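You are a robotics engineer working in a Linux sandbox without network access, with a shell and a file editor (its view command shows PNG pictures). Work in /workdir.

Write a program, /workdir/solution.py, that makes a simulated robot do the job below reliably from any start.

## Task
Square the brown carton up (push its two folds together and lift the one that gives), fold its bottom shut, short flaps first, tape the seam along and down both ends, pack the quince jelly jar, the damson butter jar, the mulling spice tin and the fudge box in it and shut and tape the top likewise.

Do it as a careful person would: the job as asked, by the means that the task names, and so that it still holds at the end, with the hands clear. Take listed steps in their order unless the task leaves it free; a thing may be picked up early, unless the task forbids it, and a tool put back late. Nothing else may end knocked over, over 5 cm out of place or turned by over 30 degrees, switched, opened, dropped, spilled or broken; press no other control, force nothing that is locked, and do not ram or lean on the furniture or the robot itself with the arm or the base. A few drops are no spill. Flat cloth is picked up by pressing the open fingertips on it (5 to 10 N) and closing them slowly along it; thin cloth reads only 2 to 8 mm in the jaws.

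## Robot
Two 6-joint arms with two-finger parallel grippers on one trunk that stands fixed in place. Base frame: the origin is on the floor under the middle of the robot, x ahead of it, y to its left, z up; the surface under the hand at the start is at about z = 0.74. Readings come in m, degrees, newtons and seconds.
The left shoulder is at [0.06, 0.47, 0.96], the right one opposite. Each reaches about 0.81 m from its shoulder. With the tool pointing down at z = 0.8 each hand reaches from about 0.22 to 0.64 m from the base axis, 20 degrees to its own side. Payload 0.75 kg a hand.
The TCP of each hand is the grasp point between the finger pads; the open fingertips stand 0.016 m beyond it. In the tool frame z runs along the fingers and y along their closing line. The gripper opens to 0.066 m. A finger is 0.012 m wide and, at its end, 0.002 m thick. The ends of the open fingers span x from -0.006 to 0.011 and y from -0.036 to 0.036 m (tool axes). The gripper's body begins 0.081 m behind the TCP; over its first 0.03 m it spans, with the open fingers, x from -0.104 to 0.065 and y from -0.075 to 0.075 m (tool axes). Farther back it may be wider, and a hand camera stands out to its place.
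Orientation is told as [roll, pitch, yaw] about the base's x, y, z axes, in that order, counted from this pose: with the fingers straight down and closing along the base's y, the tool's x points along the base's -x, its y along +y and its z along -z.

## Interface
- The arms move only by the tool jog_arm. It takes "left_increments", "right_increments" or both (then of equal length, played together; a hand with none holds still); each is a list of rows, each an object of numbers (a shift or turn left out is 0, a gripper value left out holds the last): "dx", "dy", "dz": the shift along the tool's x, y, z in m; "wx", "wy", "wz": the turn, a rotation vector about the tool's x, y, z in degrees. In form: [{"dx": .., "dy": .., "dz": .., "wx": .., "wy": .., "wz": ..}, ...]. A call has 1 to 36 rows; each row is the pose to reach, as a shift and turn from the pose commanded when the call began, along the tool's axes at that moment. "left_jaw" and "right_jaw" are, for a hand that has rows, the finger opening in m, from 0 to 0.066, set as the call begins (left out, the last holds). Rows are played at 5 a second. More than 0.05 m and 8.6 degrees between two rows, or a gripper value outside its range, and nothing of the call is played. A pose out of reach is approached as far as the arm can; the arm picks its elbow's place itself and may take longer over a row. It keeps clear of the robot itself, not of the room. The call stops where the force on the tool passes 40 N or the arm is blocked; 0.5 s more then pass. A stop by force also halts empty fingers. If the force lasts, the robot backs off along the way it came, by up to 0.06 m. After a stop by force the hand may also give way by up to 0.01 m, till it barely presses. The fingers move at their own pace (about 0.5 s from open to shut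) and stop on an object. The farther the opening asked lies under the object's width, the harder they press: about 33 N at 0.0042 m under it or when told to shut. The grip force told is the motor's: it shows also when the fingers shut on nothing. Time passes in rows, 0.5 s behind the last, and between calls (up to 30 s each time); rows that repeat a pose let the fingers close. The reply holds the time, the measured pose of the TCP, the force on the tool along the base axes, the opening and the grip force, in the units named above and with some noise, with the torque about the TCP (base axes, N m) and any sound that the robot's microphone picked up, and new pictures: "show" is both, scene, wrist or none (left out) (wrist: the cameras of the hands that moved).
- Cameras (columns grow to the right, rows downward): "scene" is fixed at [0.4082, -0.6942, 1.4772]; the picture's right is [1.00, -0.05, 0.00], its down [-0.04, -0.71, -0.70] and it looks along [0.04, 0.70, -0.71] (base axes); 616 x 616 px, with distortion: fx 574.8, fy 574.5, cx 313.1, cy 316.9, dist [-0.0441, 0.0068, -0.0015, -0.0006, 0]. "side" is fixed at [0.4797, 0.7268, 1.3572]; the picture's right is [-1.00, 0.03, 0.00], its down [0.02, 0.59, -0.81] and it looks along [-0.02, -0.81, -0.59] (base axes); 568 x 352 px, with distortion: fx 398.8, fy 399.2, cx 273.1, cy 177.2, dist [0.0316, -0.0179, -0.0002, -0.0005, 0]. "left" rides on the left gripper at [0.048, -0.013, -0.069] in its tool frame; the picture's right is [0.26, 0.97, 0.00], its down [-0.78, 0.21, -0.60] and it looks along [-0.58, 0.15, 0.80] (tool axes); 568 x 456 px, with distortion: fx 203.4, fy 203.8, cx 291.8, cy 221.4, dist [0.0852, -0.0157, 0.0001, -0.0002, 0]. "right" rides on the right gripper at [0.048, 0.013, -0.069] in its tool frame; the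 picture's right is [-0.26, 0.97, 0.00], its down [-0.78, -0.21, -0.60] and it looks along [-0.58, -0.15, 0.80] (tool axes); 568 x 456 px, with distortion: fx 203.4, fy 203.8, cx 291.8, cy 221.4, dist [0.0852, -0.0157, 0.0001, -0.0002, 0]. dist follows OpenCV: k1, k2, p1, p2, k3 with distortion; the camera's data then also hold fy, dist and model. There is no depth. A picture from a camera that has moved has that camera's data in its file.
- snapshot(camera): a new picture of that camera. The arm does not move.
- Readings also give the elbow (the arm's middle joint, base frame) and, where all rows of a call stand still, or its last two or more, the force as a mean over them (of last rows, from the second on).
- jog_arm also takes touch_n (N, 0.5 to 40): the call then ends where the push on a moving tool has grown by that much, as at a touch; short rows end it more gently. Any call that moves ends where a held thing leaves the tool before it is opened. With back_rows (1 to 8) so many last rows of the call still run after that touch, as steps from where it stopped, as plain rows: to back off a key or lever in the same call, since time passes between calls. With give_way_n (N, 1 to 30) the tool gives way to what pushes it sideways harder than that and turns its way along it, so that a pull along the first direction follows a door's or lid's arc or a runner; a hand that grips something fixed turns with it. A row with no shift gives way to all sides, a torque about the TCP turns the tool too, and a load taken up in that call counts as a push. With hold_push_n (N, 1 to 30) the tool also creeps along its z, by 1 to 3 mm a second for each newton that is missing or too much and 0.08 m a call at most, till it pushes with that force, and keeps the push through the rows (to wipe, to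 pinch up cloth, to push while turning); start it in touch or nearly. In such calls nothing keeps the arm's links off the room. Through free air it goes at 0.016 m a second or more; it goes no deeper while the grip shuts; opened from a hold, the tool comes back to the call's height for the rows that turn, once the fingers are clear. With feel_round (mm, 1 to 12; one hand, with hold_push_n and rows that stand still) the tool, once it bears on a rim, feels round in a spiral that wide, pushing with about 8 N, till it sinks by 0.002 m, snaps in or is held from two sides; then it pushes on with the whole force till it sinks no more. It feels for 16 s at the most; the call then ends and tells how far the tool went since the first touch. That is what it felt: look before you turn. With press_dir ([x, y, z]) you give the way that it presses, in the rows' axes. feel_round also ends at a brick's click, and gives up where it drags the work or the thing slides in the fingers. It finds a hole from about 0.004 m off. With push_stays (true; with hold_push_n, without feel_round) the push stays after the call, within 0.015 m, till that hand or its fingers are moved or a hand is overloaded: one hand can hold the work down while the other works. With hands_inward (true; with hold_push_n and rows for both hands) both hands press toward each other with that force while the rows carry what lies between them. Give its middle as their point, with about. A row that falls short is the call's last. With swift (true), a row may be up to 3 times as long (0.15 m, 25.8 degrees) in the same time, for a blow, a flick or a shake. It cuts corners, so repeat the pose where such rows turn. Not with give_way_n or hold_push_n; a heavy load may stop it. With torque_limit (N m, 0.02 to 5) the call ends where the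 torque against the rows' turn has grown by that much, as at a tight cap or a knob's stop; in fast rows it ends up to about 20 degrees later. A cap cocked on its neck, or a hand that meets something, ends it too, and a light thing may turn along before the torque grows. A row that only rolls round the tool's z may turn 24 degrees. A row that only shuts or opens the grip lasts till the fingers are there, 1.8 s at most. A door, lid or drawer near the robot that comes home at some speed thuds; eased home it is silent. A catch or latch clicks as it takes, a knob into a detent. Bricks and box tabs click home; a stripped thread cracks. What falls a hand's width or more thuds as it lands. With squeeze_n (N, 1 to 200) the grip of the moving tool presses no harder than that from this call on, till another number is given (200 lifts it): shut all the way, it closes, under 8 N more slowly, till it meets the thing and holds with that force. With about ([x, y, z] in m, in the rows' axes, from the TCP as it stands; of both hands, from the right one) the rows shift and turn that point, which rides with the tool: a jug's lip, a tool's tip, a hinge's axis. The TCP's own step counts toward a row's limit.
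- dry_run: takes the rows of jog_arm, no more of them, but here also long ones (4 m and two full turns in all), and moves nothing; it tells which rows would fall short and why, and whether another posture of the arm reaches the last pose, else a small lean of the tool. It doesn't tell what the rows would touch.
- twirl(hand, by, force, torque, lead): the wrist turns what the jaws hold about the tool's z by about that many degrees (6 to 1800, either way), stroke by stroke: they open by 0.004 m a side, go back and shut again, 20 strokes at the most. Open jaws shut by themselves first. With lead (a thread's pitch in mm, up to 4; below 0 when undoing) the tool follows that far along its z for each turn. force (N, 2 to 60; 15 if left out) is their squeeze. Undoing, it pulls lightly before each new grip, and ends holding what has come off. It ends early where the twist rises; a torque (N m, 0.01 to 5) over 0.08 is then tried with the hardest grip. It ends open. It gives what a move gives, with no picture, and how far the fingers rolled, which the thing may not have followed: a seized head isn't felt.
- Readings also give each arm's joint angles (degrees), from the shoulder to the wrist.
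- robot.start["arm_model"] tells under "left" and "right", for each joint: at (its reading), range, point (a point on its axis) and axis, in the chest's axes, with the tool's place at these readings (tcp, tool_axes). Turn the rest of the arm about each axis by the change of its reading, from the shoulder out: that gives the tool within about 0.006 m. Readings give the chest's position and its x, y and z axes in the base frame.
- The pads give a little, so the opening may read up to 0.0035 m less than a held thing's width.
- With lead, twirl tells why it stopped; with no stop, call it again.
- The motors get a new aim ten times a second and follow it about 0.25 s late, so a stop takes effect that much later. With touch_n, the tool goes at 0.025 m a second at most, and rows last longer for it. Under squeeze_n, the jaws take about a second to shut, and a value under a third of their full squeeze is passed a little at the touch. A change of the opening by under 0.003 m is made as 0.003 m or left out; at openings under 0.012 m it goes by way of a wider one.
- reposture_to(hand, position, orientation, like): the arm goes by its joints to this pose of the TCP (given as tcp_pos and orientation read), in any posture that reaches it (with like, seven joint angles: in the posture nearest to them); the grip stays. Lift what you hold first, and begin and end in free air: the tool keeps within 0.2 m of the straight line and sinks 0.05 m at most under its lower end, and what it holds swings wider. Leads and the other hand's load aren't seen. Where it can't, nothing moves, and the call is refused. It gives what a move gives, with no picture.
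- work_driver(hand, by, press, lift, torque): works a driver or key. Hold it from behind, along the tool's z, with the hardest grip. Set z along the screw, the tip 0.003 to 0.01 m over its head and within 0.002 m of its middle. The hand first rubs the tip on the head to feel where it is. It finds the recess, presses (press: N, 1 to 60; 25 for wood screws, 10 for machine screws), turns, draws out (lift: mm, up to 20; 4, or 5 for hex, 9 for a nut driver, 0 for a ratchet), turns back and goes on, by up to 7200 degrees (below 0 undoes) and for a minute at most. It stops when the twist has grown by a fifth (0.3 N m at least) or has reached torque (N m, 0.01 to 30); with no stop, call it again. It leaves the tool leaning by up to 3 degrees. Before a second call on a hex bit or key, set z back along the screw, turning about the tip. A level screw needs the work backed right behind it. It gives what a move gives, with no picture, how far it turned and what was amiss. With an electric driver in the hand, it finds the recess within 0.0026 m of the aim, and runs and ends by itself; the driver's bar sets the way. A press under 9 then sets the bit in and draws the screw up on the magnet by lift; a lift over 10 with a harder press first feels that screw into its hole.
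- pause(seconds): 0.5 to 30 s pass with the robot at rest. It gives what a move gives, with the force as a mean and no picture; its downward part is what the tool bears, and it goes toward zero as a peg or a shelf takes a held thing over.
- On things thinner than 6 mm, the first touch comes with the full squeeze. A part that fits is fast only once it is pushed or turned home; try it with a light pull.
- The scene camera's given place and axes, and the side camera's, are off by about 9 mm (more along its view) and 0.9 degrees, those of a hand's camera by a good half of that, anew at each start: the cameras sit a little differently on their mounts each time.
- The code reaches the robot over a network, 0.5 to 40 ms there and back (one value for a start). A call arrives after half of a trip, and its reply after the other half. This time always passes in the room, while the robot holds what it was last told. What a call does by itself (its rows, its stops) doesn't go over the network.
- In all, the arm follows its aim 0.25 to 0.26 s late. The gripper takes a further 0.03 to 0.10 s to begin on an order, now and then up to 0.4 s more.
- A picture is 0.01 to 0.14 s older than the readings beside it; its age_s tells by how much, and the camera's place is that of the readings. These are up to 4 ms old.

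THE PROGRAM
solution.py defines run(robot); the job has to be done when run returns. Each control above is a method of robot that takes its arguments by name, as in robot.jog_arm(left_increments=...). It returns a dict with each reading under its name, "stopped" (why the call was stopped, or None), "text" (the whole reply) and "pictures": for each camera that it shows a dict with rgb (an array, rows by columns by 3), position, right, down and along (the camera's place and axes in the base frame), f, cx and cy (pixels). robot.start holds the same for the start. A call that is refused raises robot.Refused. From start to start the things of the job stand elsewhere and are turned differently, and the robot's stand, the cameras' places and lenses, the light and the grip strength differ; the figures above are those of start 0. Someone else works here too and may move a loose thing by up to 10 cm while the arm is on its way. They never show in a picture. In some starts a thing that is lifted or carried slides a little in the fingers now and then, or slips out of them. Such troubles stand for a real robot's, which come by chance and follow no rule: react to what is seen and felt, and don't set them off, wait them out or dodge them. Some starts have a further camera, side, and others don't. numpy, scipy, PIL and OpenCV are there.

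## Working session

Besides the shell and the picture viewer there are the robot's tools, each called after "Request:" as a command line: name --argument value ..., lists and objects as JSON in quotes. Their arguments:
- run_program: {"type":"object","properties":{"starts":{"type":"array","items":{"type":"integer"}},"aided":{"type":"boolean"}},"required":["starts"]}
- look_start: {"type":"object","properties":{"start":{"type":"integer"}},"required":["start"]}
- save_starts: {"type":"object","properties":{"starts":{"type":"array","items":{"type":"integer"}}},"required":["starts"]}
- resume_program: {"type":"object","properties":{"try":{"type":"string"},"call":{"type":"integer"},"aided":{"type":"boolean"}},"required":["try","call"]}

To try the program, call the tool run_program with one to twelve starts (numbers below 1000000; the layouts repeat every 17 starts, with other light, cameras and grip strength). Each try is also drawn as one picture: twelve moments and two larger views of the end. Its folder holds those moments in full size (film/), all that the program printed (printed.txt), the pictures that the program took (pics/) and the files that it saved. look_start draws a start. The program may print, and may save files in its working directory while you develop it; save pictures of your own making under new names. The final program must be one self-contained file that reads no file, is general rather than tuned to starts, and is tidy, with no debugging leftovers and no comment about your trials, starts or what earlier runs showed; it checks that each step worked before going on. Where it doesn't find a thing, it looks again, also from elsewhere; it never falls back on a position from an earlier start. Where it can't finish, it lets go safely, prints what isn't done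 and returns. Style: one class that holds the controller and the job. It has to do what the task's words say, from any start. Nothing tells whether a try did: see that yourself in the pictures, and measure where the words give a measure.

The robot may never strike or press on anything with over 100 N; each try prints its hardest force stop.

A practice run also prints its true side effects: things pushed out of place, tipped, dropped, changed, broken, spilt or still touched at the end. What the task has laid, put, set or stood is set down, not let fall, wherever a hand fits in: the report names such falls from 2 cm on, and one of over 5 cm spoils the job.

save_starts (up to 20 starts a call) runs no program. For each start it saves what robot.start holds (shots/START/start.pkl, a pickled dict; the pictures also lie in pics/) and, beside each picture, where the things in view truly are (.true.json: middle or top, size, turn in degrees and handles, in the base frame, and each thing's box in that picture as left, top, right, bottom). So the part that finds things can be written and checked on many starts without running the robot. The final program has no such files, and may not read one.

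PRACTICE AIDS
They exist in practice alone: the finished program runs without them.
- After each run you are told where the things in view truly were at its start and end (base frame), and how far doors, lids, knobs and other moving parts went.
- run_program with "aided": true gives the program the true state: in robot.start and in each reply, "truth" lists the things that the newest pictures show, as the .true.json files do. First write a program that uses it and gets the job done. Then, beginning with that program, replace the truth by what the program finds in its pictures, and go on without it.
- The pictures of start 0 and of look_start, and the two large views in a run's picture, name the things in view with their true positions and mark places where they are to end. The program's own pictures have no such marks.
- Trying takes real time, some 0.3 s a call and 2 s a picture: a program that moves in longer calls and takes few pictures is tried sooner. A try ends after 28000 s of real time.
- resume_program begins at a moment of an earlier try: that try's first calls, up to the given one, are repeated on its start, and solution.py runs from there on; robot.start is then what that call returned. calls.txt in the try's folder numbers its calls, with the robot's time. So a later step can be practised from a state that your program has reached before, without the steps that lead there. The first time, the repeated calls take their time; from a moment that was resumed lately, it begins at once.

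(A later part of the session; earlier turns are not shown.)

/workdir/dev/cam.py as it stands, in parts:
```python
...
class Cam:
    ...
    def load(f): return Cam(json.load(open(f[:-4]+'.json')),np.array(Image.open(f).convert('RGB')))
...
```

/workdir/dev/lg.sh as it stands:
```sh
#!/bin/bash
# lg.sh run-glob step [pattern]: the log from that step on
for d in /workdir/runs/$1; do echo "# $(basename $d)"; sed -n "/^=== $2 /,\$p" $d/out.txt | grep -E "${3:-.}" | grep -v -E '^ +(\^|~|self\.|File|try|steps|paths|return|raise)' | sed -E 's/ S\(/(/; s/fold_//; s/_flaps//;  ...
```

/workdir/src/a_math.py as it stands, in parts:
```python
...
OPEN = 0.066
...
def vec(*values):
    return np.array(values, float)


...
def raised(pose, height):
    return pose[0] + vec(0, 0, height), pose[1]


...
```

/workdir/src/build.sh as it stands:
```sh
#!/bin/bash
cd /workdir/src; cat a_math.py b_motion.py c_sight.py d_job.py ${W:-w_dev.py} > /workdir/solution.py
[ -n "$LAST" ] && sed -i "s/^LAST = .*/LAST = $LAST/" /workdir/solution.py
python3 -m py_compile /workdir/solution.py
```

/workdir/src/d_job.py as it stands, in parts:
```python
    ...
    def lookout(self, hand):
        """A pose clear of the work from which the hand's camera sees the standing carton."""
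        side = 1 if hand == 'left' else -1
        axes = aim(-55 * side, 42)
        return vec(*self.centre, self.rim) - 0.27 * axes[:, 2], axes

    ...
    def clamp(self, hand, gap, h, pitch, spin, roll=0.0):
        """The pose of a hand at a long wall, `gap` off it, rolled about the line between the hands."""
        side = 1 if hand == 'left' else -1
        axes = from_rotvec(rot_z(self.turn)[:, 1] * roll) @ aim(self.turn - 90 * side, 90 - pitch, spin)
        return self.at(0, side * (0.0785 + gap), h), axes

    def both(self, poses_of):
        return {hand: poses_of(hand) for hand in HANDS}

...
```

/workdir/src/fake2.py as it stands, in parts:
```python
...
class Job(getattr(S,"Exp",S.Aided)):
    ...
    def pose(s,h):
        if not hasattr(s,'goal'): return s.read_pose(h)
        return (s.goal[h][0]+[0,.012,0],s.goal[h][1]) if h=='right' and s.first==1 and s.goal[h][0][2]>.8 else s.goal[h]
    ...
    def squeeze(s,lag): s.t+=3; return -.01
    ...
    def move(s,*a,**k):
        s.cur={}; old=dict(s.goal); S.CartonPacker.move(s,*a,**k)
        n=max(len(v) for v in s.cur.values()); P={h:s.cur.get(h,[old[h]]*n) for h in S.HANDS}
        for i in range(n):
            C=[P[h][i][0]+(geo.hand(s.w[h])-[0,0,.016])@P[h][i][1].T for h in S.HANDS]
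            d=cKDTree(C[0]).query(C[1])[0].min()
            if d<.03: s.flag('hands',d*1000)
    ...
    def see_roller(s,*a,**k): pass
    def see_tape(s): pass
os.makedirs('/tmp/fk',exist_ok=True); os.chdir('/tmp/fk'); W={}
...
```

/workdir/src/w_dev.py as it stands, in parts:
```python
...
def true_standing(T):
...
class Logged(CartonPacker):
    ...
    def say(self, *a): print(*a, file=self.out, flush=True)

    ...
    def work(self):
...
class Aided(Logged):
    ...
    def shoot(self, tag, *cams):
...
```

```bash
cd /workdir; W=200 dev/lg.sh "049*" 4 | head -70
```

```text
# 049_start16
=== 4 exp call=123 W=0
[124] exp:1020(426,-122,866) A-20 t90 sk1 F88 L50 N88 R52 |l e=[-2 -1 -5] F=[2 -8 -5] w=66
[125] exp:1021(426,-122,866) A-20 t90 sk1 F88 L50 N88 R52 |l e=[1 -2 -4] F=[7 -13 6] w=66
-- 45 180 0.066
[126] exp:1025(426,-122,866) A-20 t90 sk1 F88 L50 N88 R52 |l e=[2 0 0] F=[-22 15 -4] w=66 |r e=[1 0 0] F=[2 -1 5] w=65
 see(426,-122,866) A-20 t90 sk1 F88 L50 N88 R52 
[131] exp:1027(426,-121,866) A-20 t90 sk1 F88 L50 N88 R52 |l e=[4 -2 1] F=[-13 11 2] w=66 |r e=[4 -1 0] F=[-9 -6 3] w=65
[132] squeeze:666(427,-119,866) A-20 t90 sk1 F88 L50 N88 R52 |l e=[7 4 0] F=[0 4 4] w=66 |r e=[4 -4 -1] F=[-11 -10 3] w=65
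[133] squeeze:666(428,-117,866) A-20 t90 sk1 F88 L50 N88 R52 |l e=[10 10 -3] F=[-16 23 2] w=66 |r e=[3 -7 -3] F=[-12 -13 4] w=65
[134] squeeze:666(428,-115,866) A-20 t90 sk1 F88 L50 N88 R52 |l e=[16 16 -4] F=[-16 26 2] w=66 |r e=[2 -9 -4] F=[-14 -18 4] w=65
[135] exp:1029(428,-114,866) A-20 t90 sk1 F88 L50 N88 R52 |l e=[15 16 -9] F=[4 8 -7] w=66 |r e=[2 -8 -7] F=[-4 -11 -8] w=65
[136] exp:1030(428,-114,866) A-20 t90 sk1 F88 L50 N88 R52 |l e=[15 16 -8] F=[6 8 -7] w=66 |r e=[3 -8 -6] F=[-5 -10 -8] w=65
[137] exp:1030(428,-114,866) A-20 t90 sk1 F88 L50 N88 R52 |l e=[15 16 -7] F=[3 9 -7] w=66 |r e=[3 -8 -5] F=[-3 -10 -8] w=65
[138] exp:1030(428,-114,866) A-20 t90 sk1 F88 L50 N88 R52 |l e=[16 17 -7] F=[4 8 -7] w=66 |r e=[3 -8 -5] F=[-2 -10 -8] w=65
[143] exp:1032(428,-112,866) A-19 t90 sk1 F88 L50 N88 R52 |l e=[19 17 -3] F=[7 8 5] w=66 |r e=[4 -7 -3] F=[-1 -10 6] w=65
[144] exp:1033(428,-116,866) A-19 t90 sk1 F88 L50 N88 R52 |l e=[-2 0 -5] F=[20 -15 -4] w=66 |r e=[2 0 -2] F=[10 5 -7] w=65
-- 25 180 0.066
[145] exp:1025(428,-116,866) A-19 t90 sk1 F88 L50 N88 R52 |l e=[1 0 0] F=[-2 1 -6] w=66 |r e=[0 -1 0] F=[1 1 -8] w=65
 see(428,-116,866) A-19 t90 sk1 F88 L50 N88 R52 
[150] exp:1027(428,-116,866) A-19 t90 sk1 F88 L50 N88 R52 |l e=[0 1 1] F=[-16 12 4] w=66 |r e=[1 -1 2] F=[-7 -3 4] w=65
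[151] squeeze:666(429,-114,866) A-19 t90 sk1 F88 L50 N88 R52 |l e=[1 0 1] F=[-15 13 4] w=66 |r e=[1 -1 1] F=[-9 -5 5] w=65
[152] squeeze:666(430,-112,866) A-19 t90 sk1 F88 L50 N88 R52 |l e=[7 4 0] F=[-13 17 3] w=66 |r e=[1 -5 -1] F=[-11 -12 4] w=65
[153] squeeze:666(430,-110,866) A-19 t90 sk1 F88 L50 N88 R52 |l e=[14 11 -2] F=[-14 22 4] w=66 |r e=[2 -8 -3] F=[-14 -17 5] w=65
[154] squeeze:666(432,-106,866) A-19 t89 sk1 F88 L50 N88 R52 |l e=[20 17 -2] F=[-12 27 5] w=66 |r e=[3 -10 -5] F=[-14 -21 5] w=65
[155] exp:1029(432,-104,867) A-19 t87 sk1 F88 L50 N88 R52 |l e=[19 19 -8] F=[8 11 -6] w=66 |r e=[2 -8 -8] F=[-5 -15 -10] w=65
[156] exp:1030(432,-103,867) A-19 t87 sk1 F88 L50 N88 R52 |l e=[19 19 -7] F=[9 9 -7] w=66 |r e=[2 -8 -7] F=[-4 -13 -12] w=65
[157] exp:1030(432,-103,868) A-19 t87 sk1 F88 L50 N88 R52 |l e=[19 19 -7] F=[10 10 -7] w=66 |r e=[2 -8 -7] F=[-3 -14 -12] w=65
[158] exp:1030(432,-103,868) A-19 t87 sk1 F88 L50 N88 R52 |l e=[19 19 -7] F=[10 10 -6] w=66 |r e=[2 -8 -7] F=[-4 -15 -10] w=65
[163] exp:1032(434,-105,866) A-19 t89 sk1 F88 L49 N88 R52 |l e=[21 20 -2] F=[8 12 5] w=66 |r e=[3 -7 -2] F=[-1 -12 5] w=65
[164] exp:1033(433,-110,866) A-18 t90 sk2 F88 L49 N88 R52 |l e=[3 1 -7] F=[19 -11 -7] w=66 |r e=[1 1 -2] F=[10 3 -8] w=65
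-- 25 180 0.0
[165] exp:1025(433,-110,866) A-18 t90 sk2 F88 L49 N88 R52 |l e=[1 1 -4] F=[2 -1 -7] w=0 |r e=[2 -1 -2] F=[0 0 -8] w=0
 see(433,-110,866) A-18 t90 sk2 F88 L49 N88 R52 
[170] exp:1027(433,-110,866) A-18 t90 sk2 F88 L49 N88 R52 |l e=[0 1 0] F=[-16 11 4] w=0 |r e=[2 -2 2] F=[-9 -5 5] w=0
[171] squeeze:666(434,-107,866) A-18 t90 sk2 F88 L49 N88 R52 |l e=[1 1 2] F=[-15 11 4] w=0 |r e=[2 -1 2] F=[-8 -5 5] w=0
[172] squeeze:666(434,-105,866) A-19 t90 sk1 F88 L49 N88 R52 |l e=[6 5 0] F=[-15 17 4] w=0 |r e=[3 -4 0] F=[-11 -10 5] w=0
[173] squeeze:666(436,-102,866) A-20 t90 sk2 F88 L49 N88 R52 |l e=[13 11 -1] F=[-14 20 4] w=0 |r e=[3 -7 -2] F=[-12 -14 5] w=0
[174] squeeze:666(440,-101,866) A-23 t89 sk1 F88 L49 N88 R52 |l e=[20 16 -1] F=[-12 23 4] w=0 |r e=[2 -9 -5] F=[-14 -18 5] w=0
[175] exp:1029(442,-98,868) A-23 t90 sk1 F88 L49 N88 R52 |l e=[17 14 -2] F=[13 2 -6] w=0 |r e=[2 -5 -6] F=[-4 -9 -10] w=0
[176] exp:1030(442,-99,869) A-23 t91 sk1 F88 L49 N88 R52 |l e=[16 14 -2] F=[14 2 -6] w=0 |r e=[2 -5 -5] F=[-3 -10 -10] w=0
[177] exp:1030(442,-99,870) A-23 t91 sk1 F88 L49 N88 R52 |l e=[16 14 -2] F=[14 2 -6] w=0 |r e=[2 -5 -4] F=[-2 -10 -9] w=0
[178] exp:1030(442,-99,870) A-23 t91 sk1 F88 L49 N88 R52 |l e=[16 14 -2] F=[13 2 -6] w=0 |r e=[2 -5 -4] F=[-2 -10 -10] w=0
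[183] exp:1032(444,-99,866) A-23 t90 sk1 F88 L49 N88 R52 |l e=[21 14 30] F=[3 13 17] w=0 |r e=[2 -5 -1] F=[-1 -8 5] w=0
[184] exp:1033(443,-103,866) A-23 t90 sk1 F88 L49 N88 R52 |l e=[-2 1 -3] F=[18 -12 -6] w=0 |r e=[2 -1 -2] F=[10 3 -8] w=0
=== END 167.5
```

```bash
cd /workdir; python3 - <<'E'
import pickle,numpy as np
L=pickle.load(open('runs/049_start16/looks.pkl','rb'))
T=L[0]['T']
for k,v in T.items():
    if k in('brown carton','inside') or 'wall' in k or 'flap' in k: print(k,{a:b for a,b in v.items() if a not in('box','name')})
print([k for k in T])
E
cat dev/geo.py | head -40; ls runs/049_start16 | head; cat runs/049_start16/printed.txt | tail -20
```

```text
brown carton {'centre': [0.398, -0.194, 0.866], 'size': [0.22, 0.101, 0.004], 'yaw': -20.0, 'tilt': 90, 'foot_top_z': [0.816, 0.917]}
inside {'top': [0.424, -0.122, 0.911], 'size': [0.208, 0.138], 'yaw': -20.0}
front bottom flap {'centre': [0.408, -0.166, 0.94], 'handles': [[0.382, -0.131, 0.959]], 'moves': 'turns', 'axis': [-0.94, 0.34, 0.0], 'pivot': [0.398, -0.194, 0.917], 'now': 52.5, 'shut_open': [90.0, 0.0]}
back bottom flap {'centre': [0.444, -0.079, 0.942], 'handles': [[0.469, -0.112, 0.961]], 'moves': 'turns', 'axis': [0.94, -0.34, 0.0], 'pivot': [0.454, -0.051, 0.917], 'now': 49.8, 'shut_open': [90.0, 0.0]}
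back wall {'centre': [0.454, -0.051, 0.866], 'moves': 'turns', 'axis': [0.0, 0.0, 1.0], 'pivot': [0.556, -0.091, 0.866], 'now': 91.5, 'shut_open': [90.0, 0.0]}
left bottom flap {'centre': [0.356, -0.098, 0.914], 'handles': [[0.393, -0.087, 0.915]], 'moves': 'turns', 'axis': [0.37, 0.93, 0.0], 'pivot': [0.321, -0.084, 0.913], 'now': 88.2, 'shut_open': [90.0, 0.0]}
right bottom flap {'centre': [0.495, -0.147, 0.915], 'handles': [[0.459, -0.159, 0.916]], 'moves': 'turns', 'axis': [-0.37, -0.93, 0.0], 'pivot': [0.531, -0.161, 0.913], 'now': 88.0, 'shut_open': [90.0, 0.0]}
front top flap {'centre': [0.398, -0.193, 0.778], 'handles': [[0.398, -0.192, 0.748]], 'moves': 'turns', 'axis': [0.94, -0.34, 0.0], 'pivot': [0.398, -0.194, 0.816], 'now': 2.1, 'shut_open': [90.0, 0.0]}
left wall {'centre': [0.321, -0.084, 0.866], 'moves': 'turns', 'axis': [0.0, 0.0, 1.0], 'pivot': [0.35, -0.015, 0.866], 'now': 88.5, 'shut_open': [90.0, 0.0]}
right wall {'centre': [0.531, -0.161, 0.866], 'moves': 'turns', 'axis': [0.0, 0.0, 1.0], 'pivot': [0.501, -0.23, 0.866], 'now': 88.5, 'shut_open': [90.0, 0.0]}
back top flap {'centre': [0.453, -0.052, 0.778], 'handles': [[0.453, -0.053, 0.748]], 'moves': 'turns', 'axis': [-0.94, 0.34, 0.0], 'pivot': [0.454, -0.051, 0.816], 'now': 1.6, 'shut_open': [90.0, 0.0]}
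left top flap {'centre': [0.321, -0.084, 0.782], 'handles': [[0.321, -0.084, 0.752]], 'moves': 'turns', 'axis': [-0.37, -0.93, 0.0], 'pivot': [0.321, -0.084, 0.82], 'now': -0.0, 'shut_open': [90.0, 0.0]}
['brown carton', 'quince jelly jar', 'inside', 'damson butter jar', 'mulling spice tin', 'fudge box', 'front bottom flap', 'back bottom flap', 'back wall', 'left bottom flap', 'right bottom flap', 'front top flap', 'left wall', 'right wall', 'back top flap', 'left top flap']
from lib0 import *
def boxpts(x,y,d,n=(4,5,3)):
    P=np.array(np.meshgrid(np.linspace(*x,n[0]),np.linspace(*y,n[1]),np.linspace(*d,n[2]))).reshape(3,-1).T
    return np.c_[P[:,:2],.016-P[:,2]]
def hand(w):
    P=[]
    for d in np.linspace(0,.092,16):
        for x in (max(-.03,-.006-d*.3),min(.04,.008+d*.38)):
            for y in (w/2,min(w/2+.003+d*.466,w/2+.042)): P+=[(x,y,.016-d),(x,-y,.016-d)]
    return np.r_[P,boxpts((-.03,.04),(-.075,.075),(.094,.12),(6,9,3)),boxpts((.04,.065),(-.025,.025),(.095,.115),(3,3,2)),boxpts((-.115,-.07),(-.03,.03),(.112,.155),(4,4,4)),boxpts((-.07,.035),(-.03,.03),(.13,.2),(5,3,4))]
def clear(P,long=(0,0),short=(0,0)):
    "P in carton frame (a,b,height over inside floor): signed distance to the solid round the funnel"
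    out=np.full(P.shape[:-1],1.)
    for k,half,top,angs in ((0,.1045,.093,short),(1,.070,.097,long)):
        for s,ang in zip((1,-1),angs):
            u=s*P[...,k]-half; h=P[...,2]-top; o=np.abs(P[...,1-k])-(.072,.107)[k]
            t=np.array([sn(ang),cs(ang)]); e=.075*t
            dw=np.hypot(u,np.maximum(h,0)); c=np.clip(u*t[0]+h*t[1],0,.075); df=np.hypot(u-c*t[0],h-c*t[1])
            under=(u>0)&(u*t[1]-h*t[0]>0)&(h<e[1])
            d=np.minimum(dw,df); d=np.where(o>0,np.hypot(d,o),np.where(under,-np.minimum(d,e[1]-h),d))
            out=np.minimum(out,d)
    return out.min(-1)
def best(c,A,a,b,zt,long,short,azs=range(0,360,15),off=(0,),w=.06,hnd='left'):
    G=hand(w); res=[]
    for az in azs:
        for t in range(0,55,5):
            for sp in (0,180):
                for o in off:
                    R=aim(az,t,sp); p=V(a-o*cs(az),b-o*sn(az),zt)-.016*R[:,2]
                    pw=V(*c,.748)+Rz(A)@p; Rw=Rz(A)@R
                    q=max((ik(hnd,pw,Rw,flip=f) for f in (0,1)),key=margin)
                    if margin(q)<5 or q[2]<24: continue
                    res.append((round(1000*clear(p+G@R.T,long,short)),az,t,sp,o))
    return max(res) if res else None
if __name__=='__main__':
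  for c in ((.33,-.02),(.33,-.06),(.35,-.10),(.35,-.14)):
    for A in (0,-30,-60):
      for long,short in (((55,55),(0,0)),((55,55),(55,55))):
        print(c,f'd={np.hypot(c[0]-.06,c[1]-.47):.2f}',A,short[0],end=' ')
        for n,a,b,zt in (('jarR',0,-.04,.06),('jarL',0,.04,.06),('tinN',-.075,0,.04),('tinF',.075,0,.04)): print(n,best(c,A,a,b,zt,long,short),end=' ')
calls.txt
film
film.png
log.pkl
looks.pkl
out.txt
pics
printed.txt
solution.py
states.pkl
```

```bash
cd /workdir; ls runs/049_start16/pics | head -40; cat dev/mont.py; cat dev/crop.py
```

```text
146_scene.json
146_scene.png
151_left.json
151_left.png
152_right.json
152_right.png
153_side.json
153_side.png
154_scene.json
154_scene.png
164_left.json
164_left.png
165_right.json
165_right.png
166_side.json
166_side.png
167_scene.json
167_scene.png
171_left.json
171_left.png
172_right.json
172_right.png
173_side.json
173_side.png
174_scene.json
174_scene.png
185_left.json
185_left.png
186_right.json
186_right.png
187_side.json
187_side.png
188_scene.json
188_scene.png
192_left.json
192_left.png
193_right.json
193_right.png
194_side.json
194_side.png
import sys,glob,os
from PIL import Image, ImageDraw
def mont(fs,out='/tmp/m.png',n=None,w=None):
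    n=n or (1 if len(fs)==1 else 2 if len(fs)<=4 else 3 if len(fs)<=9 else 4)
    w=w or min(1500//n,900)
    ims=[Image.open(f).convert('RGB') for f in fs]
    ims=[im.resize((w,int(im.height*w/im.width)),Image.LANCZOS) for im in ims]
    rows=[ims[i:i+n] for i in range(0,len(ims),n)]
    M=Image.new('RGB',(w*n,sum(max(i.height for i in r) for r in rows))); y=0;k=0
    for r in rows:
        for j,im in enumerate(r):
            d=ImageDraw.Draw(im); d.rectangle((0,0,150,12),fill=0); d.text((2,0),os.path.basename(fs[k]),fill=(255,255,0)); k+=1
            M.paste(im,(j*w,y))
        y+=max(i.height for i in r)
    M.save(out)
if __name__=='__main__':
    a=sys.argv[1:]; n=w=None
    if a and a[0].startswith('n='): n=int(a.pop(0)[2:])
    if a and a[0].startswith('w='): w=int(a.pop(0)[2:])
    if not a or not a[0].endswith('.png'):
        d=sorted(glob.glob('/workdir/runs/*'),key=os.path.getmtime)[-1]
        fs=[f for f in sorted(glob.glob(d+'/pics/*.png')) if not os.path.basename(f).startswith('000')]
        if a: fs=[f for f in fs if any(x in os.path.basename(f) for x in a)]
    else: fs=a
    print(len(fs)); fs and mont(fs,n=n,w=w)
import sys,glob,os
from PIL import Image, ImageDraw
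d=os.environ.get('D') or sorted(glob.glob('/workdir/runs/*'),key=os.path.getmtime)[-1]
cam=sys.argv[1]; box=tuple(map(int,sys.argv[2].split(','))); n=int(sys.argv[3]); sel=sys.argv[4:]
fs=[f for f in sorted(glob.glob(d+f'/pics/*_{cam}.png')) if not os.path.basename(f).startswith('000')]
if sel: fs=[fs[int(i)] for i in sel]
w=1500//n; h=int(w*(box[3]-box[1])/(box[2]-box[0]))
M=Image.new('RGB',(w*n,h*((len(fs)+n-1)//n)))
for i,f in enumerate(fs):
    im=Image.open(f).convert('RGB').crop(box).resize((w,h),Image.LANCZOS); ImageDraw.Draw(im).text((2,0),os.path.basename(f),fill=(255,255,0)); M.paste(im,(i%n*w,i//n*h))
M.save('/tmp/m.png'); print(len(fs))
```

```bash
cd /workdir/runs/049_start16/pics; python3 /workdir/dev/mont.py n=2 w=700 146_scene.png 151_left.png 152_right.png 153_side.png
```

```text
4
```

View /tmp/m.png

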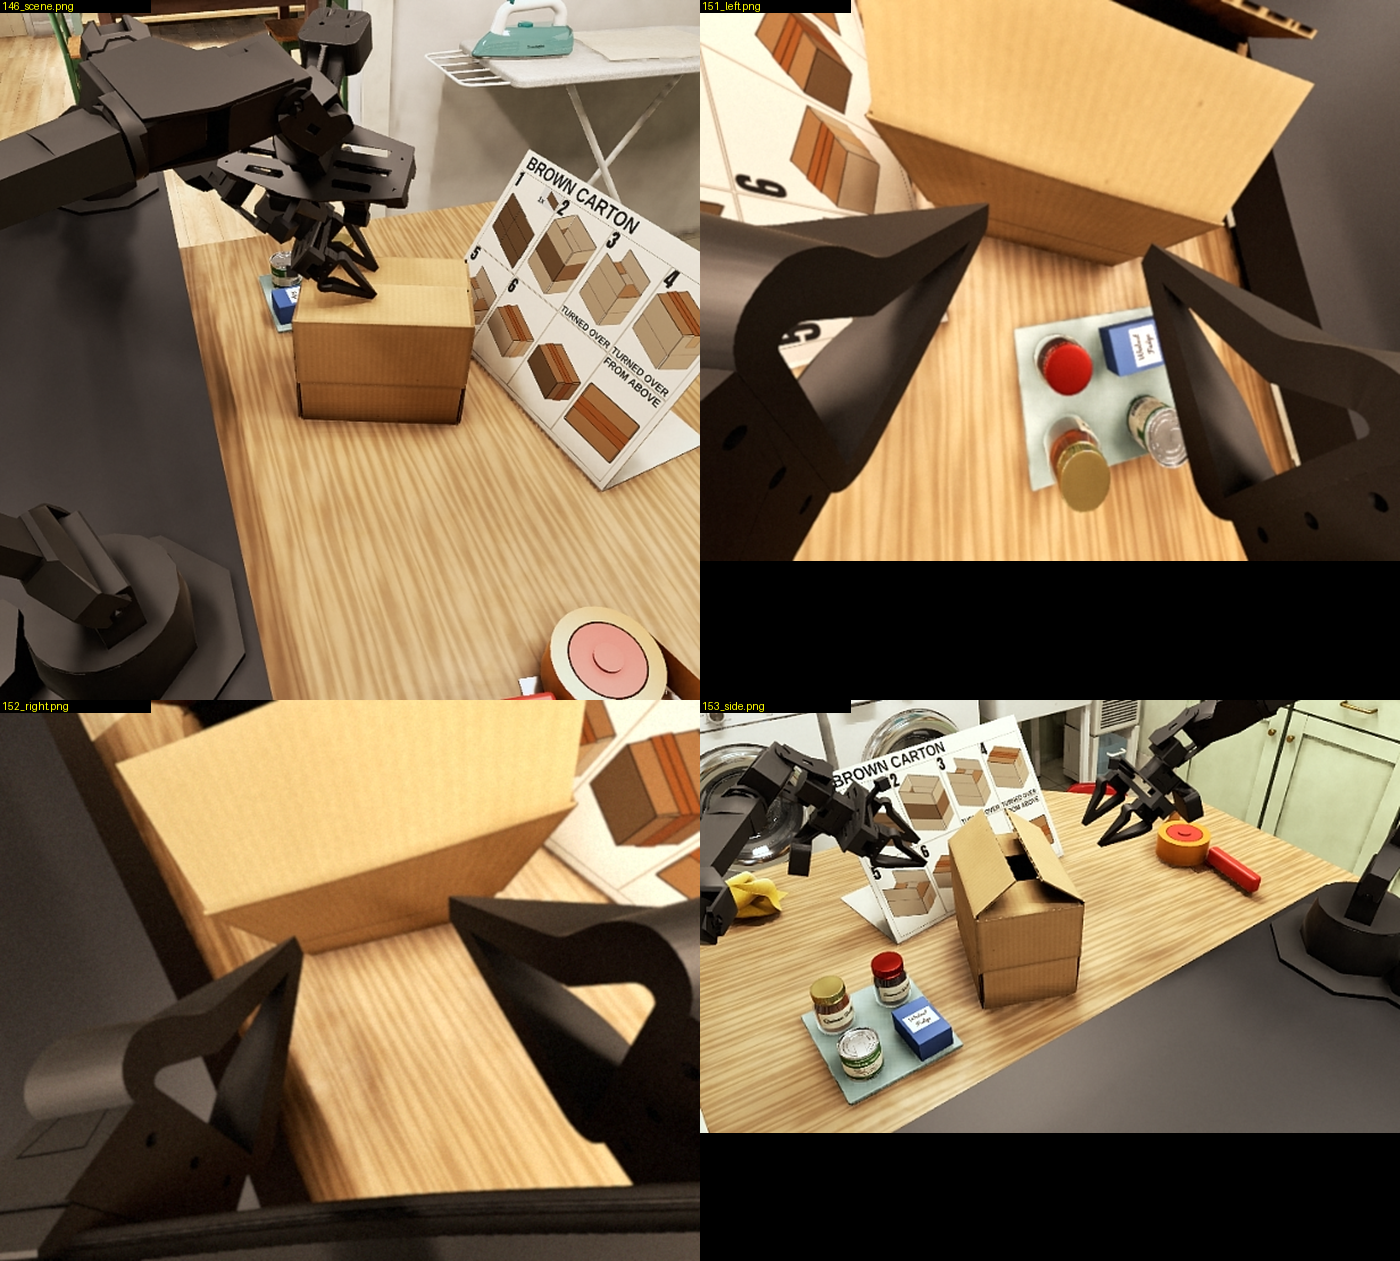

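```bash
cd /workdir; for d in runs/04[0-3]*; do echo $d; grep -h centre_carton $d/out.txt | tail -3 | cut -c1-150; done 2>/dev/null | head -40; grep -h "stand_up" runs/043_start16/out.txt | cut -c1-170 | head -20
```

```text
runs/040_start13
runs/041_start11
[18] centre_carton:330 t=14.2 C(421,-39,742) y-90 t0 th2 |r e=[0 1 6] F=[-3 -3 11] w=66
[19] centre_carton:331 t=16.3 C(425,9,742) y-88 t0 th2 |r e=[ 7 -2  8] F=[-6 -9  9] w=66
[20] centre_carton:333 t=18.4 C(424,8,742) y-88 t0 th2 |r e=[ 1  0 -3] F=[-2 -1 -8] w=66
runs/041_start13
[18] centre_carton:330 t=13.2 C(371,-239,742) y-90 t0 th2 |r e=[1 1 5] F=[-6 -5 19] w=65
[19] centre_carton:331 t=14.9 C(404,-212,742) y-87 t0 th2 |r e=[ 7 -1  8] F=[-13  -8  15] w=65
[20] centre_carton:333 t=17.0 C(402,-214,742) y-87 t0 th2 |r e=[ 0  0 -3] F=[ 1  1 -8] w=66
runs/041_start16
[18] centre_carton:330 t=13.1 C(371,-189,742) y-90 t0 th2 |r e=[1 1 5] F=[-6 -5 19] w=65
[19] centre_carton:331 t=14.8 C(402,-211,742) y-89 t0 th2 |r e=[4 8 8] F=[-13   1  14] w=66
[20] centre_carton:333 t=16.9 C(403,-215,742) y-89 t0 th2 |r e=[ 0  0 -1] F=[ 0  1 -8] w=66
runs/041_start2
[18] centre_carton:330 t=13.9 C(471,-189,742) y-90 t0 th2 |r e=[-1  0  6] F=[-9 -5 12] w=65
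[19] centre_carton:331 t=16.3 C(435,-162,742) y-96 t0 th2 |r e=[10 -1  9] F=[13  2  2] w=66
[20] centre_carton:333 t=18.4 C(433,-162,742) y-96 t0 th2 |r e=[ 1 -1 -3] F=[ 1  1 -7] w=66
runs/042_start11
[19] centre_carton:332 t=15.1 C(421,-39,742) y-90 t0 th2 |r e=[ 1  2 10] F=[-6 -7 15] w=66
[20] centre_carton:333 t=17.0 C(429,12,742) y-88 t0 th2 |r e=[10 -1 12] F=[-11 -16  12] w=66
[21] centre_carton:335 t=19.1 C(427,11,742) y-88 t0 th2 |r e=[ 0 -1 -3] F=[-2 -1 -8] w=66
runs/042_start16
[18] centre_carton:332 t=13.1 C(372,-189,742) y-90 t0 th2 |r e=[1 2 5] F=[-4 -2 18] w=65
[19] centre_carton:333 t=14.8 C(402,-211,742) y-89 t0 th2 |r e=[4 8 8] F=[-12   1  14] w=66
[20] centre_carton:335 t=16.9 C(403,-215,742) y-89 t0 th2 |r e=[ 0  0 -1] F=[ 0  1 -8] w=66
runs/042_start2
[19] centre_carton:332 t=14.6 C(472,-189,742) y-90 t0 th2 |r e=[1 2 9] F=[-6 -3 15] w=65
[20] centre_carton:333 t=16.9 C(435,-161,742) y-95 t0 th2 |r e=[13  0 13] F=[15  2  7] w=65
[21] centre_carton:335 t=19.0 C(431,-162,742) y-95 t0 th2 |r e=[-1  0  0] F=[ 1  2 -8] w=66
runs/043_start16
```

```bash
cd /workdir/src; cat > x_flip.py <<'E'


class Exp(Aided):
    def steps(self):
        s = super().steps(); return s[:4] + [('exp', self.exp)]

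    def exp(self):
        self.move(left=raised(self.pose('left'), 0.08))
        self.move(left=self.lookout('left'), swing=True)
        if 'Fake' in str(self.robot): self.centre, self.turn = vec(.426, -.122), -20
        for pitch, spin, jaw, lag, h, opt in ((30, 0, OPEN, .02, -.06, {}), (8, 0, OPEN, .02, -.04, {}), (15, 0, OPEN, .004, -.045, dict(hands_inward=True, hold_push_n=15))):
            self.say('--', pitch, spin, jaw, opt)
            self.move(**self.both(lambda hand: self.clamp(hand, 0.05, 0.02, 35, spin)), left_jaw=jaw, right_jaw=jaw, swing=True)
            T = self.shoot('x', 'scene'); self.centre, self.turn = true_standing(T)[:2] if T else (self.centre, self.turn)
            self.move(**self.both(lambda hand: [self.clamp(hand, 0.04, h, pitch, spin), self.clamp(hand, 0.008, h, pitch, spin)]))
            gap = self.squeeze(lag)
            if opt: self.move(hold=8, **self.both(lambda hand: self.goal[hand]), **opt)
            self.move(**self.both(lambda hand: self.clamp(hand, gap, h + .035, pitch, spin)), step=0.01, **opt)
            self.move(**self.both(lambda hand: self.goal[hand]))
            self.shoot('x', 'scene', 'side')
            self.move(**self.both(lambda hand: self.clamp(hand, gap, h + .005, pitch, spin)), step=0.02)
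            self.move(**self.both(lambda hand: self.clamp(hand, 0.05, h + .02, pitch, spin)))


def run(robot):
    Exp(robot).work()
E
W="w_dev.py x_flip.py" LAST=4 bash build.sh; python3 fake2.py 16 2>&1 | grep -E "^(16|4 )"
```

```text
16 FAIL step 4 'pictures' [('exp', 1026), ('shoot', 957)]
4 exp 1025 right fast joint : 16:-16
```

```bash
cd /workdir/src; sed -i "s/^    def see_tape(s): pass/    def see_tape(s): pass\n    def shoot(s,*a): return {}/" fake2.py; python3 fake2.py 16 2>&1 | grep -E "^(16|4 )"
```

```text
16 ok 146; 
4 exp 1025 right fast joint : 16:-16
4 exp 1027 left damson jar : 16:5
4 exp 1027 left leaflet : 16:12
4 exp 1034 left leaflet : 16:17
```

Request:
resume_program --try "043_start16" --call 123 --aided true

```text
start 16: the program ran to its end; ended at 163 s after 41 calls; force stops 0; side effects: none; picture: runs/050_start16/film.png
truly, at the start (base frame, m): brown carton middle [0.37, -0.19, 0.742], turned -90.0 degrees; quince jelly jar middle [0.45, 0.175, 0.784], turned -84.0 degrees; brown carton inside top [0.325, -0.19, 0.818], turned -90.0 degrees; damson butter jar middle [0.45, 0.085, 0.784], turned -84.0 degrees; mulling spice tin middle [0.35, 0.175, 0.773], turned -98.0 degrees; fudge box middle [0.35, 0.085, 0.766], turned -87.0 degrees; preserves board middle [0.4, 0.13, 0.744], turned -90.0 degrees; brown carton left bottom flap middle [0.285, -0.155, 0.748], turned to 0.0 degrees (shut 90.0, open 0.0); brown carton left wall middle [0.37, -0.155, 0.748], turned to 2.0 degrees (shut 90.0, open 0.0); brown carton front bottom flap middle [0.281, -0.19, 0.742], turned to 0.0 degrees (shut 90.0, open 0.0); brown carton left top flap middle [0.455, -0.155, 0.748], turned to 0.0 degrees (shut 90.0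, open 0.0); brown carton back bottom flap middle [0.281, -0.34, 0.751], turned to 0.0 degrees (shut 90.0, open 0.0); brown carton back wall middle [0.37, -0.34, 0.751], turned to 178.0 degrees (shut 90.0, open 0.0); brown carton front top flap middle [0.459, -0.19, 0.742], turned to 0.0 degrees (shut 90.0, open 0.0); brown carton right bottom flap middle [0.285, -0.375, 0.744], turned to -0.0 degrees (shut 90.0, open 0.0); brown carton right wall middle [0.37, -0.375, 0.744], turned to 2.0 degrees (shut 90.0, open 0.0)
truly, at the end (base frame, m): brown carton middle [0.414, -0.173, 0.866], turned -18.0 degrees; quince jelly jar middle [0.45, 0.175, 0.784], turned -84.0 degrees; brown carton inside top [0.438, -0.1, 0.911], turned -18.0 degrees; damson butter jar middle [0.45, 0.085, 0.784], turned -84.0 degrees; mulling spice tin middle [0.35, 0.175, 0.773], turned -98.0 degrees; fudge box middle [0.35, 0.085, 0.766], turned -87.0 degrees; brown carton back wall middle [0.467, -0.029, 0.866], turned to 91.8 degrees (shut 90.0, open 0.0); brown carton back bottom flap middle [0.458, -0.056, 0.942], turned to 49.2 degrees (shut 90.0, open 0.0); brown carton front bottom flap middle [0.423, -0.145, 0.941], turned to 52.0 degrees (shut 90.0, open 0.0); brown carton back top flap middle [0.467, -0.029, 0.778], turned to 0.4 degrees (shut 90.0, open 0.0); brown carton front top flap middle [0.414, -0.173, 0.778], turned to -0.4 degrees (shut 90.0, open 0.0); brown carton right bottom flap middle [0.511, -0.123, 0.914], turned to 88.3 degrees (shut 90.0, open 0.0); brown carton left bottom flap middle [0.37, -0.079, 0.914], turned to 88.4 degrees (shut 90.0, open 0.0); brown carton right wall middle [0.547, -0.136, 0.866], turned to 88.2 degrees (shut 90.0, open 0.0); brown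 carton left wall middle [0.334, -0.065, 0.866], turned to 88.2 degrees (shut 90.0, open 0.0); brown carton right top flap middle [0.546, -0.136, 0.782], turned to 1.3 degrees (shut 90.0, open 0.0)
truly, parts that move: brown carton left bottom flap turns from 90 (shut) to 0 (open) degrees: 0 at the start, 0 to 90 on the way, 88.4 at the end; brown carton left wall turns from 90 (shut) to 0 (open) degrees: 2 at the start, 2 to 88.6 on the way, 88.2 at the end; brown carton front bottom flap turns from 90 (shut) to 0 (open) degrees: 0 at the start, 0 to 86 on the way, 52 at the end; brown carton left top flap turns from 90 (shut) to 0 (open) degrees: 0 at the start, 0 to 0 on the way, -0 at the end; brown carton back bottom flap turns from 90 (shut) to 0 (open) degrees: 0 at the start, 0 to 90.3 on the way, 49.2 at the end; brown carton back wall turns from 90 (shut) to 0 (open) degrees: 178 at the start, 91.4 to 178 on the way, 91.8 at the end; brown carton front top flap turns from 90 (shut) to 0 (open) degrees: 0 at the start, -0.9 to 4.6 on the way, -0.4 at the end; brown carton right bottom flap turns from 90 (shut) to 0 (open) degrees: -0 at the start, -0 to 90 on the way, 88.3 at the end
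```

```bash
cd /workdir; W=200 dev/lg.sh "050*" 4 | sed -E 's/F88 L.. N88 R..//' | head -70
```

```text
# 050_start16
=== 4 exp call=123 W=0
[124] exp:1020(426,-122,866) A-20 t90 sk1  |l e=[-2 -1 -5] F=[2 -8 -5] w=66
[125] exp:1021(426,-122,866) A-20 t90 sk1  |l e=[1 -2 -4] F=[7 -13 6] w=66
-- 30 0 0.066 {}
[126] exp:1025(426,-122,866) A-20 t90 sk1  |l e=[-1 2 2] F=[-20 12 -1] w=66 |r e=[1 -1 -1] F=[2 -1 5] w=65
[128] exp:1027(426,-122,866) A-20 t90 sk1  |l e=[2 0 1] F=[-17 14 4] w=66 |r e=[3 0 -2] F=[-9 -4 4] w=65
[129] squeeze:666(426,-120,866) A-20 t90 sk1  |l e=[2 1 1] F=[-15 13 4] w=66 |r e=[4 -1 -1] F=[-8 -4 4] w=65
[130] squeeze:666(428,-118,866) A-20 t90 sk1  |l e=[4 3 -1] F=[-15 18 4] w=66 |r e=[3 -3 -2] F=[-10 -9 6] w=65
[131] squeeze:666(428,-116,866) A-20 t90 sk1  |l e=[11 9 -2] F=[-15 21 4] w=66 |r e=[3 -6 -4] F=[-11 -14 5] w=65
[132] squeeze:666(428,-114,866) A-20 t90 sk1  |l e=[17 15 -4] F=[-15 26 3] w=66 |r e=[2 -8 -5] F=[-13 -17 5] w=65
[133] exp:1030(429,-112,866) A-20 t90 sk1  |l e=[17 16 -6] F=[16 0 -7] w=66 |r e=[2 -7 -7] F=[-6 -12 -10] w=65
[134] exp:1031(429,-112,866) A-20 t90 sk1  |l e=[17 16 -6] F=[11 4 -7] w=66 |r e=[3 -7 -6] F=[-4 -13 -10] w=65
[137] exp:1033(430,-112,866) A-19 t90 sk2  |l e=[18 17 -3] F=[8 8 4] w=66 |r e=[2 -6 -1] F=[0 -8 7] w=65
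[138] exp:1034(428,-114,866) A-19 t90 sk1  |l e=[0 -1 -5] F=[20 -14 -7] w=66 |r e=[1 1 0] F=[10 4 -7] w=65
-- 8 0 0.066 {}
[139] exp:1025(428,-114,866) A-19 t90 sk1  |l e=[-2 0 -5] F=[2 0 -7] w=66 |r e=[2 -2 -2] F=[1 -1 -8] w=65
[141] exp:1027(428,-114,866) A-19 t90 sk1  |l e=[-1 0 1] F=[-11 8 4] w=66 |r e=[1 -1 2] F=[-8 -3 6] w=65
[142] squeeze:666(428,-114,866) A-19 t90 sk1  |l e=[0 0 0] F=[-16 12 6] w=66 |r e=[1 0 2] F=[-9 -4 7] w=65
[143] squeeze:666(430,-110,866) A-18 t90 sk1  |l e=[1 1 0] F=[-15 14 7] w=66 |r e=[2 -1 2] F=[-9 -6 7] w=65
[144] squeeze:666(434,-110,866) A-19 t90 sk1  |l e=[8 6 0] F=[-14 21 6] w=66 |r e=[4 -5 2] F=[-11 -13 7] w=65
[145] squeeze:666(438,-109,866) A-19 t90 sk2  |l e=[15 12 0] F=[-13 23 7] w=66 |r e=[6 -9 2] F=[-13 -19 9] w=65
[146] exp:1030(437,-108,894) A-19 t91 sk2  |l e=[13 14 -9] F=[19 -1 -8] w=66 |r e=[5 -7 -5] F=[7 -8 -12] w=65
[147] exp:1031(436,-108,894) A-19 t91 sk1  |l e=[13 14 -9] F=[12 4 -8] w=66 |r e=[5 -7 -5] F=[7 -9 -13] w=65
[150] exp:1033(438,-106,866) A-20 t89 sk1  |l e=[15 15 0] F=[-13 23 6] w=66 |r e=[6 -6 -3] F=[-12 -17 7] w=65
[151] exp:1034(434,-107,866) A-19 t90 sk1  |l e=[0 0 -4] F=[18 -12 -9] w=66 |r e=[0 2 -1] F=[8 3 -10] w=65
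-- 15 0 0.066 {'hands_inward': True, 'hold_push_n': 15}
[152] exp:1025(434,-107,866) A-19 t90 sk1  |l e=[0 0 -3] F=[11 -7 -3] w=66 |r e=[0 -1 -1] F=[12 1 -4] w=65
[154] exp:1027(434,-107,866) A-19 t90 sk1  |l e=[0 0 1] F=[-16 10 5] w=66 |r e=[-1 -2 1] F=[-8 -4 5] w=65
[155] squeeze:666(434,-107,866) A-19 t90 sk1  |l e=[0 0 1] F=[-15 12 6] w=66 |r e=[-1 0 0] F=[-8 -5 6] w=65
[156] squeeze:666(436,-104,866) A-18 t90 sk1  |l e=[2 1 2] F=[-16 14 6] w=66 |r e=[1 -2 1] F=[-9 -8 7] w=65
[157] squeeze:666(440,-102,866) A-18 t90 sk2  |l e=[8 7 1] F=[-12 16 7] w=66 |r e=[3 -5 1] F=[-12 -14 8] w=65
[158] exp:1029(448,-101,866) A-19 t90 sk2  |l e=[17 9 2] F=[-14 26 6] w=66 |r e=[9 -3 1] F=[-15 -22 10] w=65
[159] exp:1030(448,-100,888) A-20 t89 sk1  |l e=[18 10 -10] F=[7 16 -6] w=66 |r e=[9 -2 -12] F=[-2 -20 -13] w=65
[160] exp:1031(448,-100,889) A-20 t89 sk1  |l e=[19 11 -10] F=[8 16 -5] w=66 |r e=[9 -1 -11] F=[1 -19 -13] w=65
[163] exp:1033(450,-98,866) A-20 t90 sk1  |l e=[21 12 -3] F=[-3 25 6] w=66 |r e=[10 0 -4] F=[-16 -23 9] w=65
[164] exp:1034(440,-101,866) A-18 t90 sk2  |l e=[-6 -15 -6] F=[18 -12 -9] w=66 |r e=[3 14 -1] F=[8 3 -10] w=65
=== END 162.9
```

```bash
cd /workdir; python3 - <<'E'
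import json,numpy as np
G=json.load(open('src/guns.json'))
for k in range(17):
    T={}
    for c in ('scene','side','left','right'):
        try:
            for t in json.load(open(f'shots/{k}/pics/000_{c}.true.json'))['things']: T[t['name']]=t
        except FileNotFoundError: pass
    g={n[:3]:T[n]['centre'][:2] for n in ('quince jelly jar','damson butter jar','mulling spice tin','fudge box')}
    print(k,T['brown carton']['centre'][:2],g,round(T['fudge box']['yaw']),'gun',G.get(str(k)))
E
```

```text
0 [0.47, -0.14] {'qui': [0.616, 0.315], 'dam': [0.614, 0.225], 'mul': [0.516, 0.318], 'fud': [0.514, 0.228]} -89 gun [0.543, -0.572, -13]
1 [0.42, -0.14] {'qui': [0.458, 0.311], 'dam': [0.459, 0.221], 'mul': [0.358, 0.31], 'fud': [0.359, 0.22]} -87 gun [0.472, -0.578, 21]
2 [0.47, -0.19] {'qui': [0.487, 0.152], 'dam': [0.41, 0.199], 'mul': [0.54, 0.237], 'fud': [0.463, 0.284]} 151 gun [0.53, -0.62, -20]
3 [0.37, -0.19] {'qui': [0.373, 0.185], 'dam': [0.395, 0.272], 'mul': [0.47, 0.161], 'fud': [0.492, 0.248]} 79 gun [0.424, -0.631, -7]
4 [0.37, -0.04] {'qui': [0.446, 0.358], 'dam': [0.453, 0.268], 'mul': [0.347, 0.35], 'fud': [0.354, 0.26]} -82 gun [0.427, -0.459, 17]
5 [0.42, -0.14] {'qui': [0.538, 0.287], 'dam': [0.519, 0.199], 'mul': [0.44, 0.308], 'fud': [0.421, 0.22]} -99 gun [0.442, -0.509, 3]
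6 [0.37, -0.14] {'qui': [0.354, 0.187], 'dam': [0.264, 0.185], 'mul': [0.352, 0.287], 'fud': [0.262, 0.285]} -176 gun [0.458, -0.551, -23]
7 [0.47, -0.09] {'qui': [0.573, 0.348], 'dam': [0.547, 0.262], 'mul': [0.477, 0.376], 'fud': [0.452, 0.29]} -104 gun [0.497, -0.436, -11]
8 [0.42, -0.14] {'qui': [0.514, 0.244], 'dam': [0.512, 0.154], 'mul': [0.414, 0.246], 'fud': [0.412, 0.156]} -88 gun [0.494, -0.577, -7]
9 [0.37, -0.19] {'qui': [0.327, 0.146], 'dam': [0.322, 0.236], 'mul': [0.427, 0.152], 'fud': [0.422, 0.242]} 96 gun [0.412, -0.628, 17]
10 [0.37, -0.24] {'qui': [0.421, 0.183], 'dam': [0.375, 0.106], 'mul': [0.335, 0.234], 'fud': [0.289, 0.157]} -118 gun [0.422, -0.66, -16]
11 [0.42, -0.04] {'qui': [0.421, 0.304], 'dam': [0.333, 0.32], 'mul': [0.439, 0.402], 'fud': [0.351, 0.418]} 173 gun [0.445, -0.382, -7]
12 [0.37, -0.19] {'qui': [0.354, 0.142], 'dam': [0.336, 0.23], 'mul': [0.452, 0.161], 'fud': [0.434, 0.25]} 104 gun [0.395, -0.602, -9]
13 [0.37, -0.24] {'qui': [0.508, 0.187], 'dam': [0.5, 0.097], 'mul': [0.409, 0.196], 'fud': [0.401, 0.106]} -92 gun [0.43, -0.665, -11]
14 [0.47, -0.14] {'qui': [0.399, 0.205], 'dam': [0.402, 0.295], 'mul': [0.499, 0.203], 'fud': [0.502, 0.293]} 91 gun [0.525, -0.569, 8]
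15 [0.37, -0.09] {'qui': [0.442, 0.271], 'dam': [0.45, 0.36], 'mul': [0.542, 0.262], 'fud': [0.55, 0.351]} 88 gun [0.449, -0.495, -13]
16 [0.37, -0.19] {'qui': [0.45, 0.175], 'dam': [0.45, 0.085], 'mul': [0.35, 0.175], 'fud': [0.35, 0.085]} -87 gun [0.449, -0.602, -9]
```

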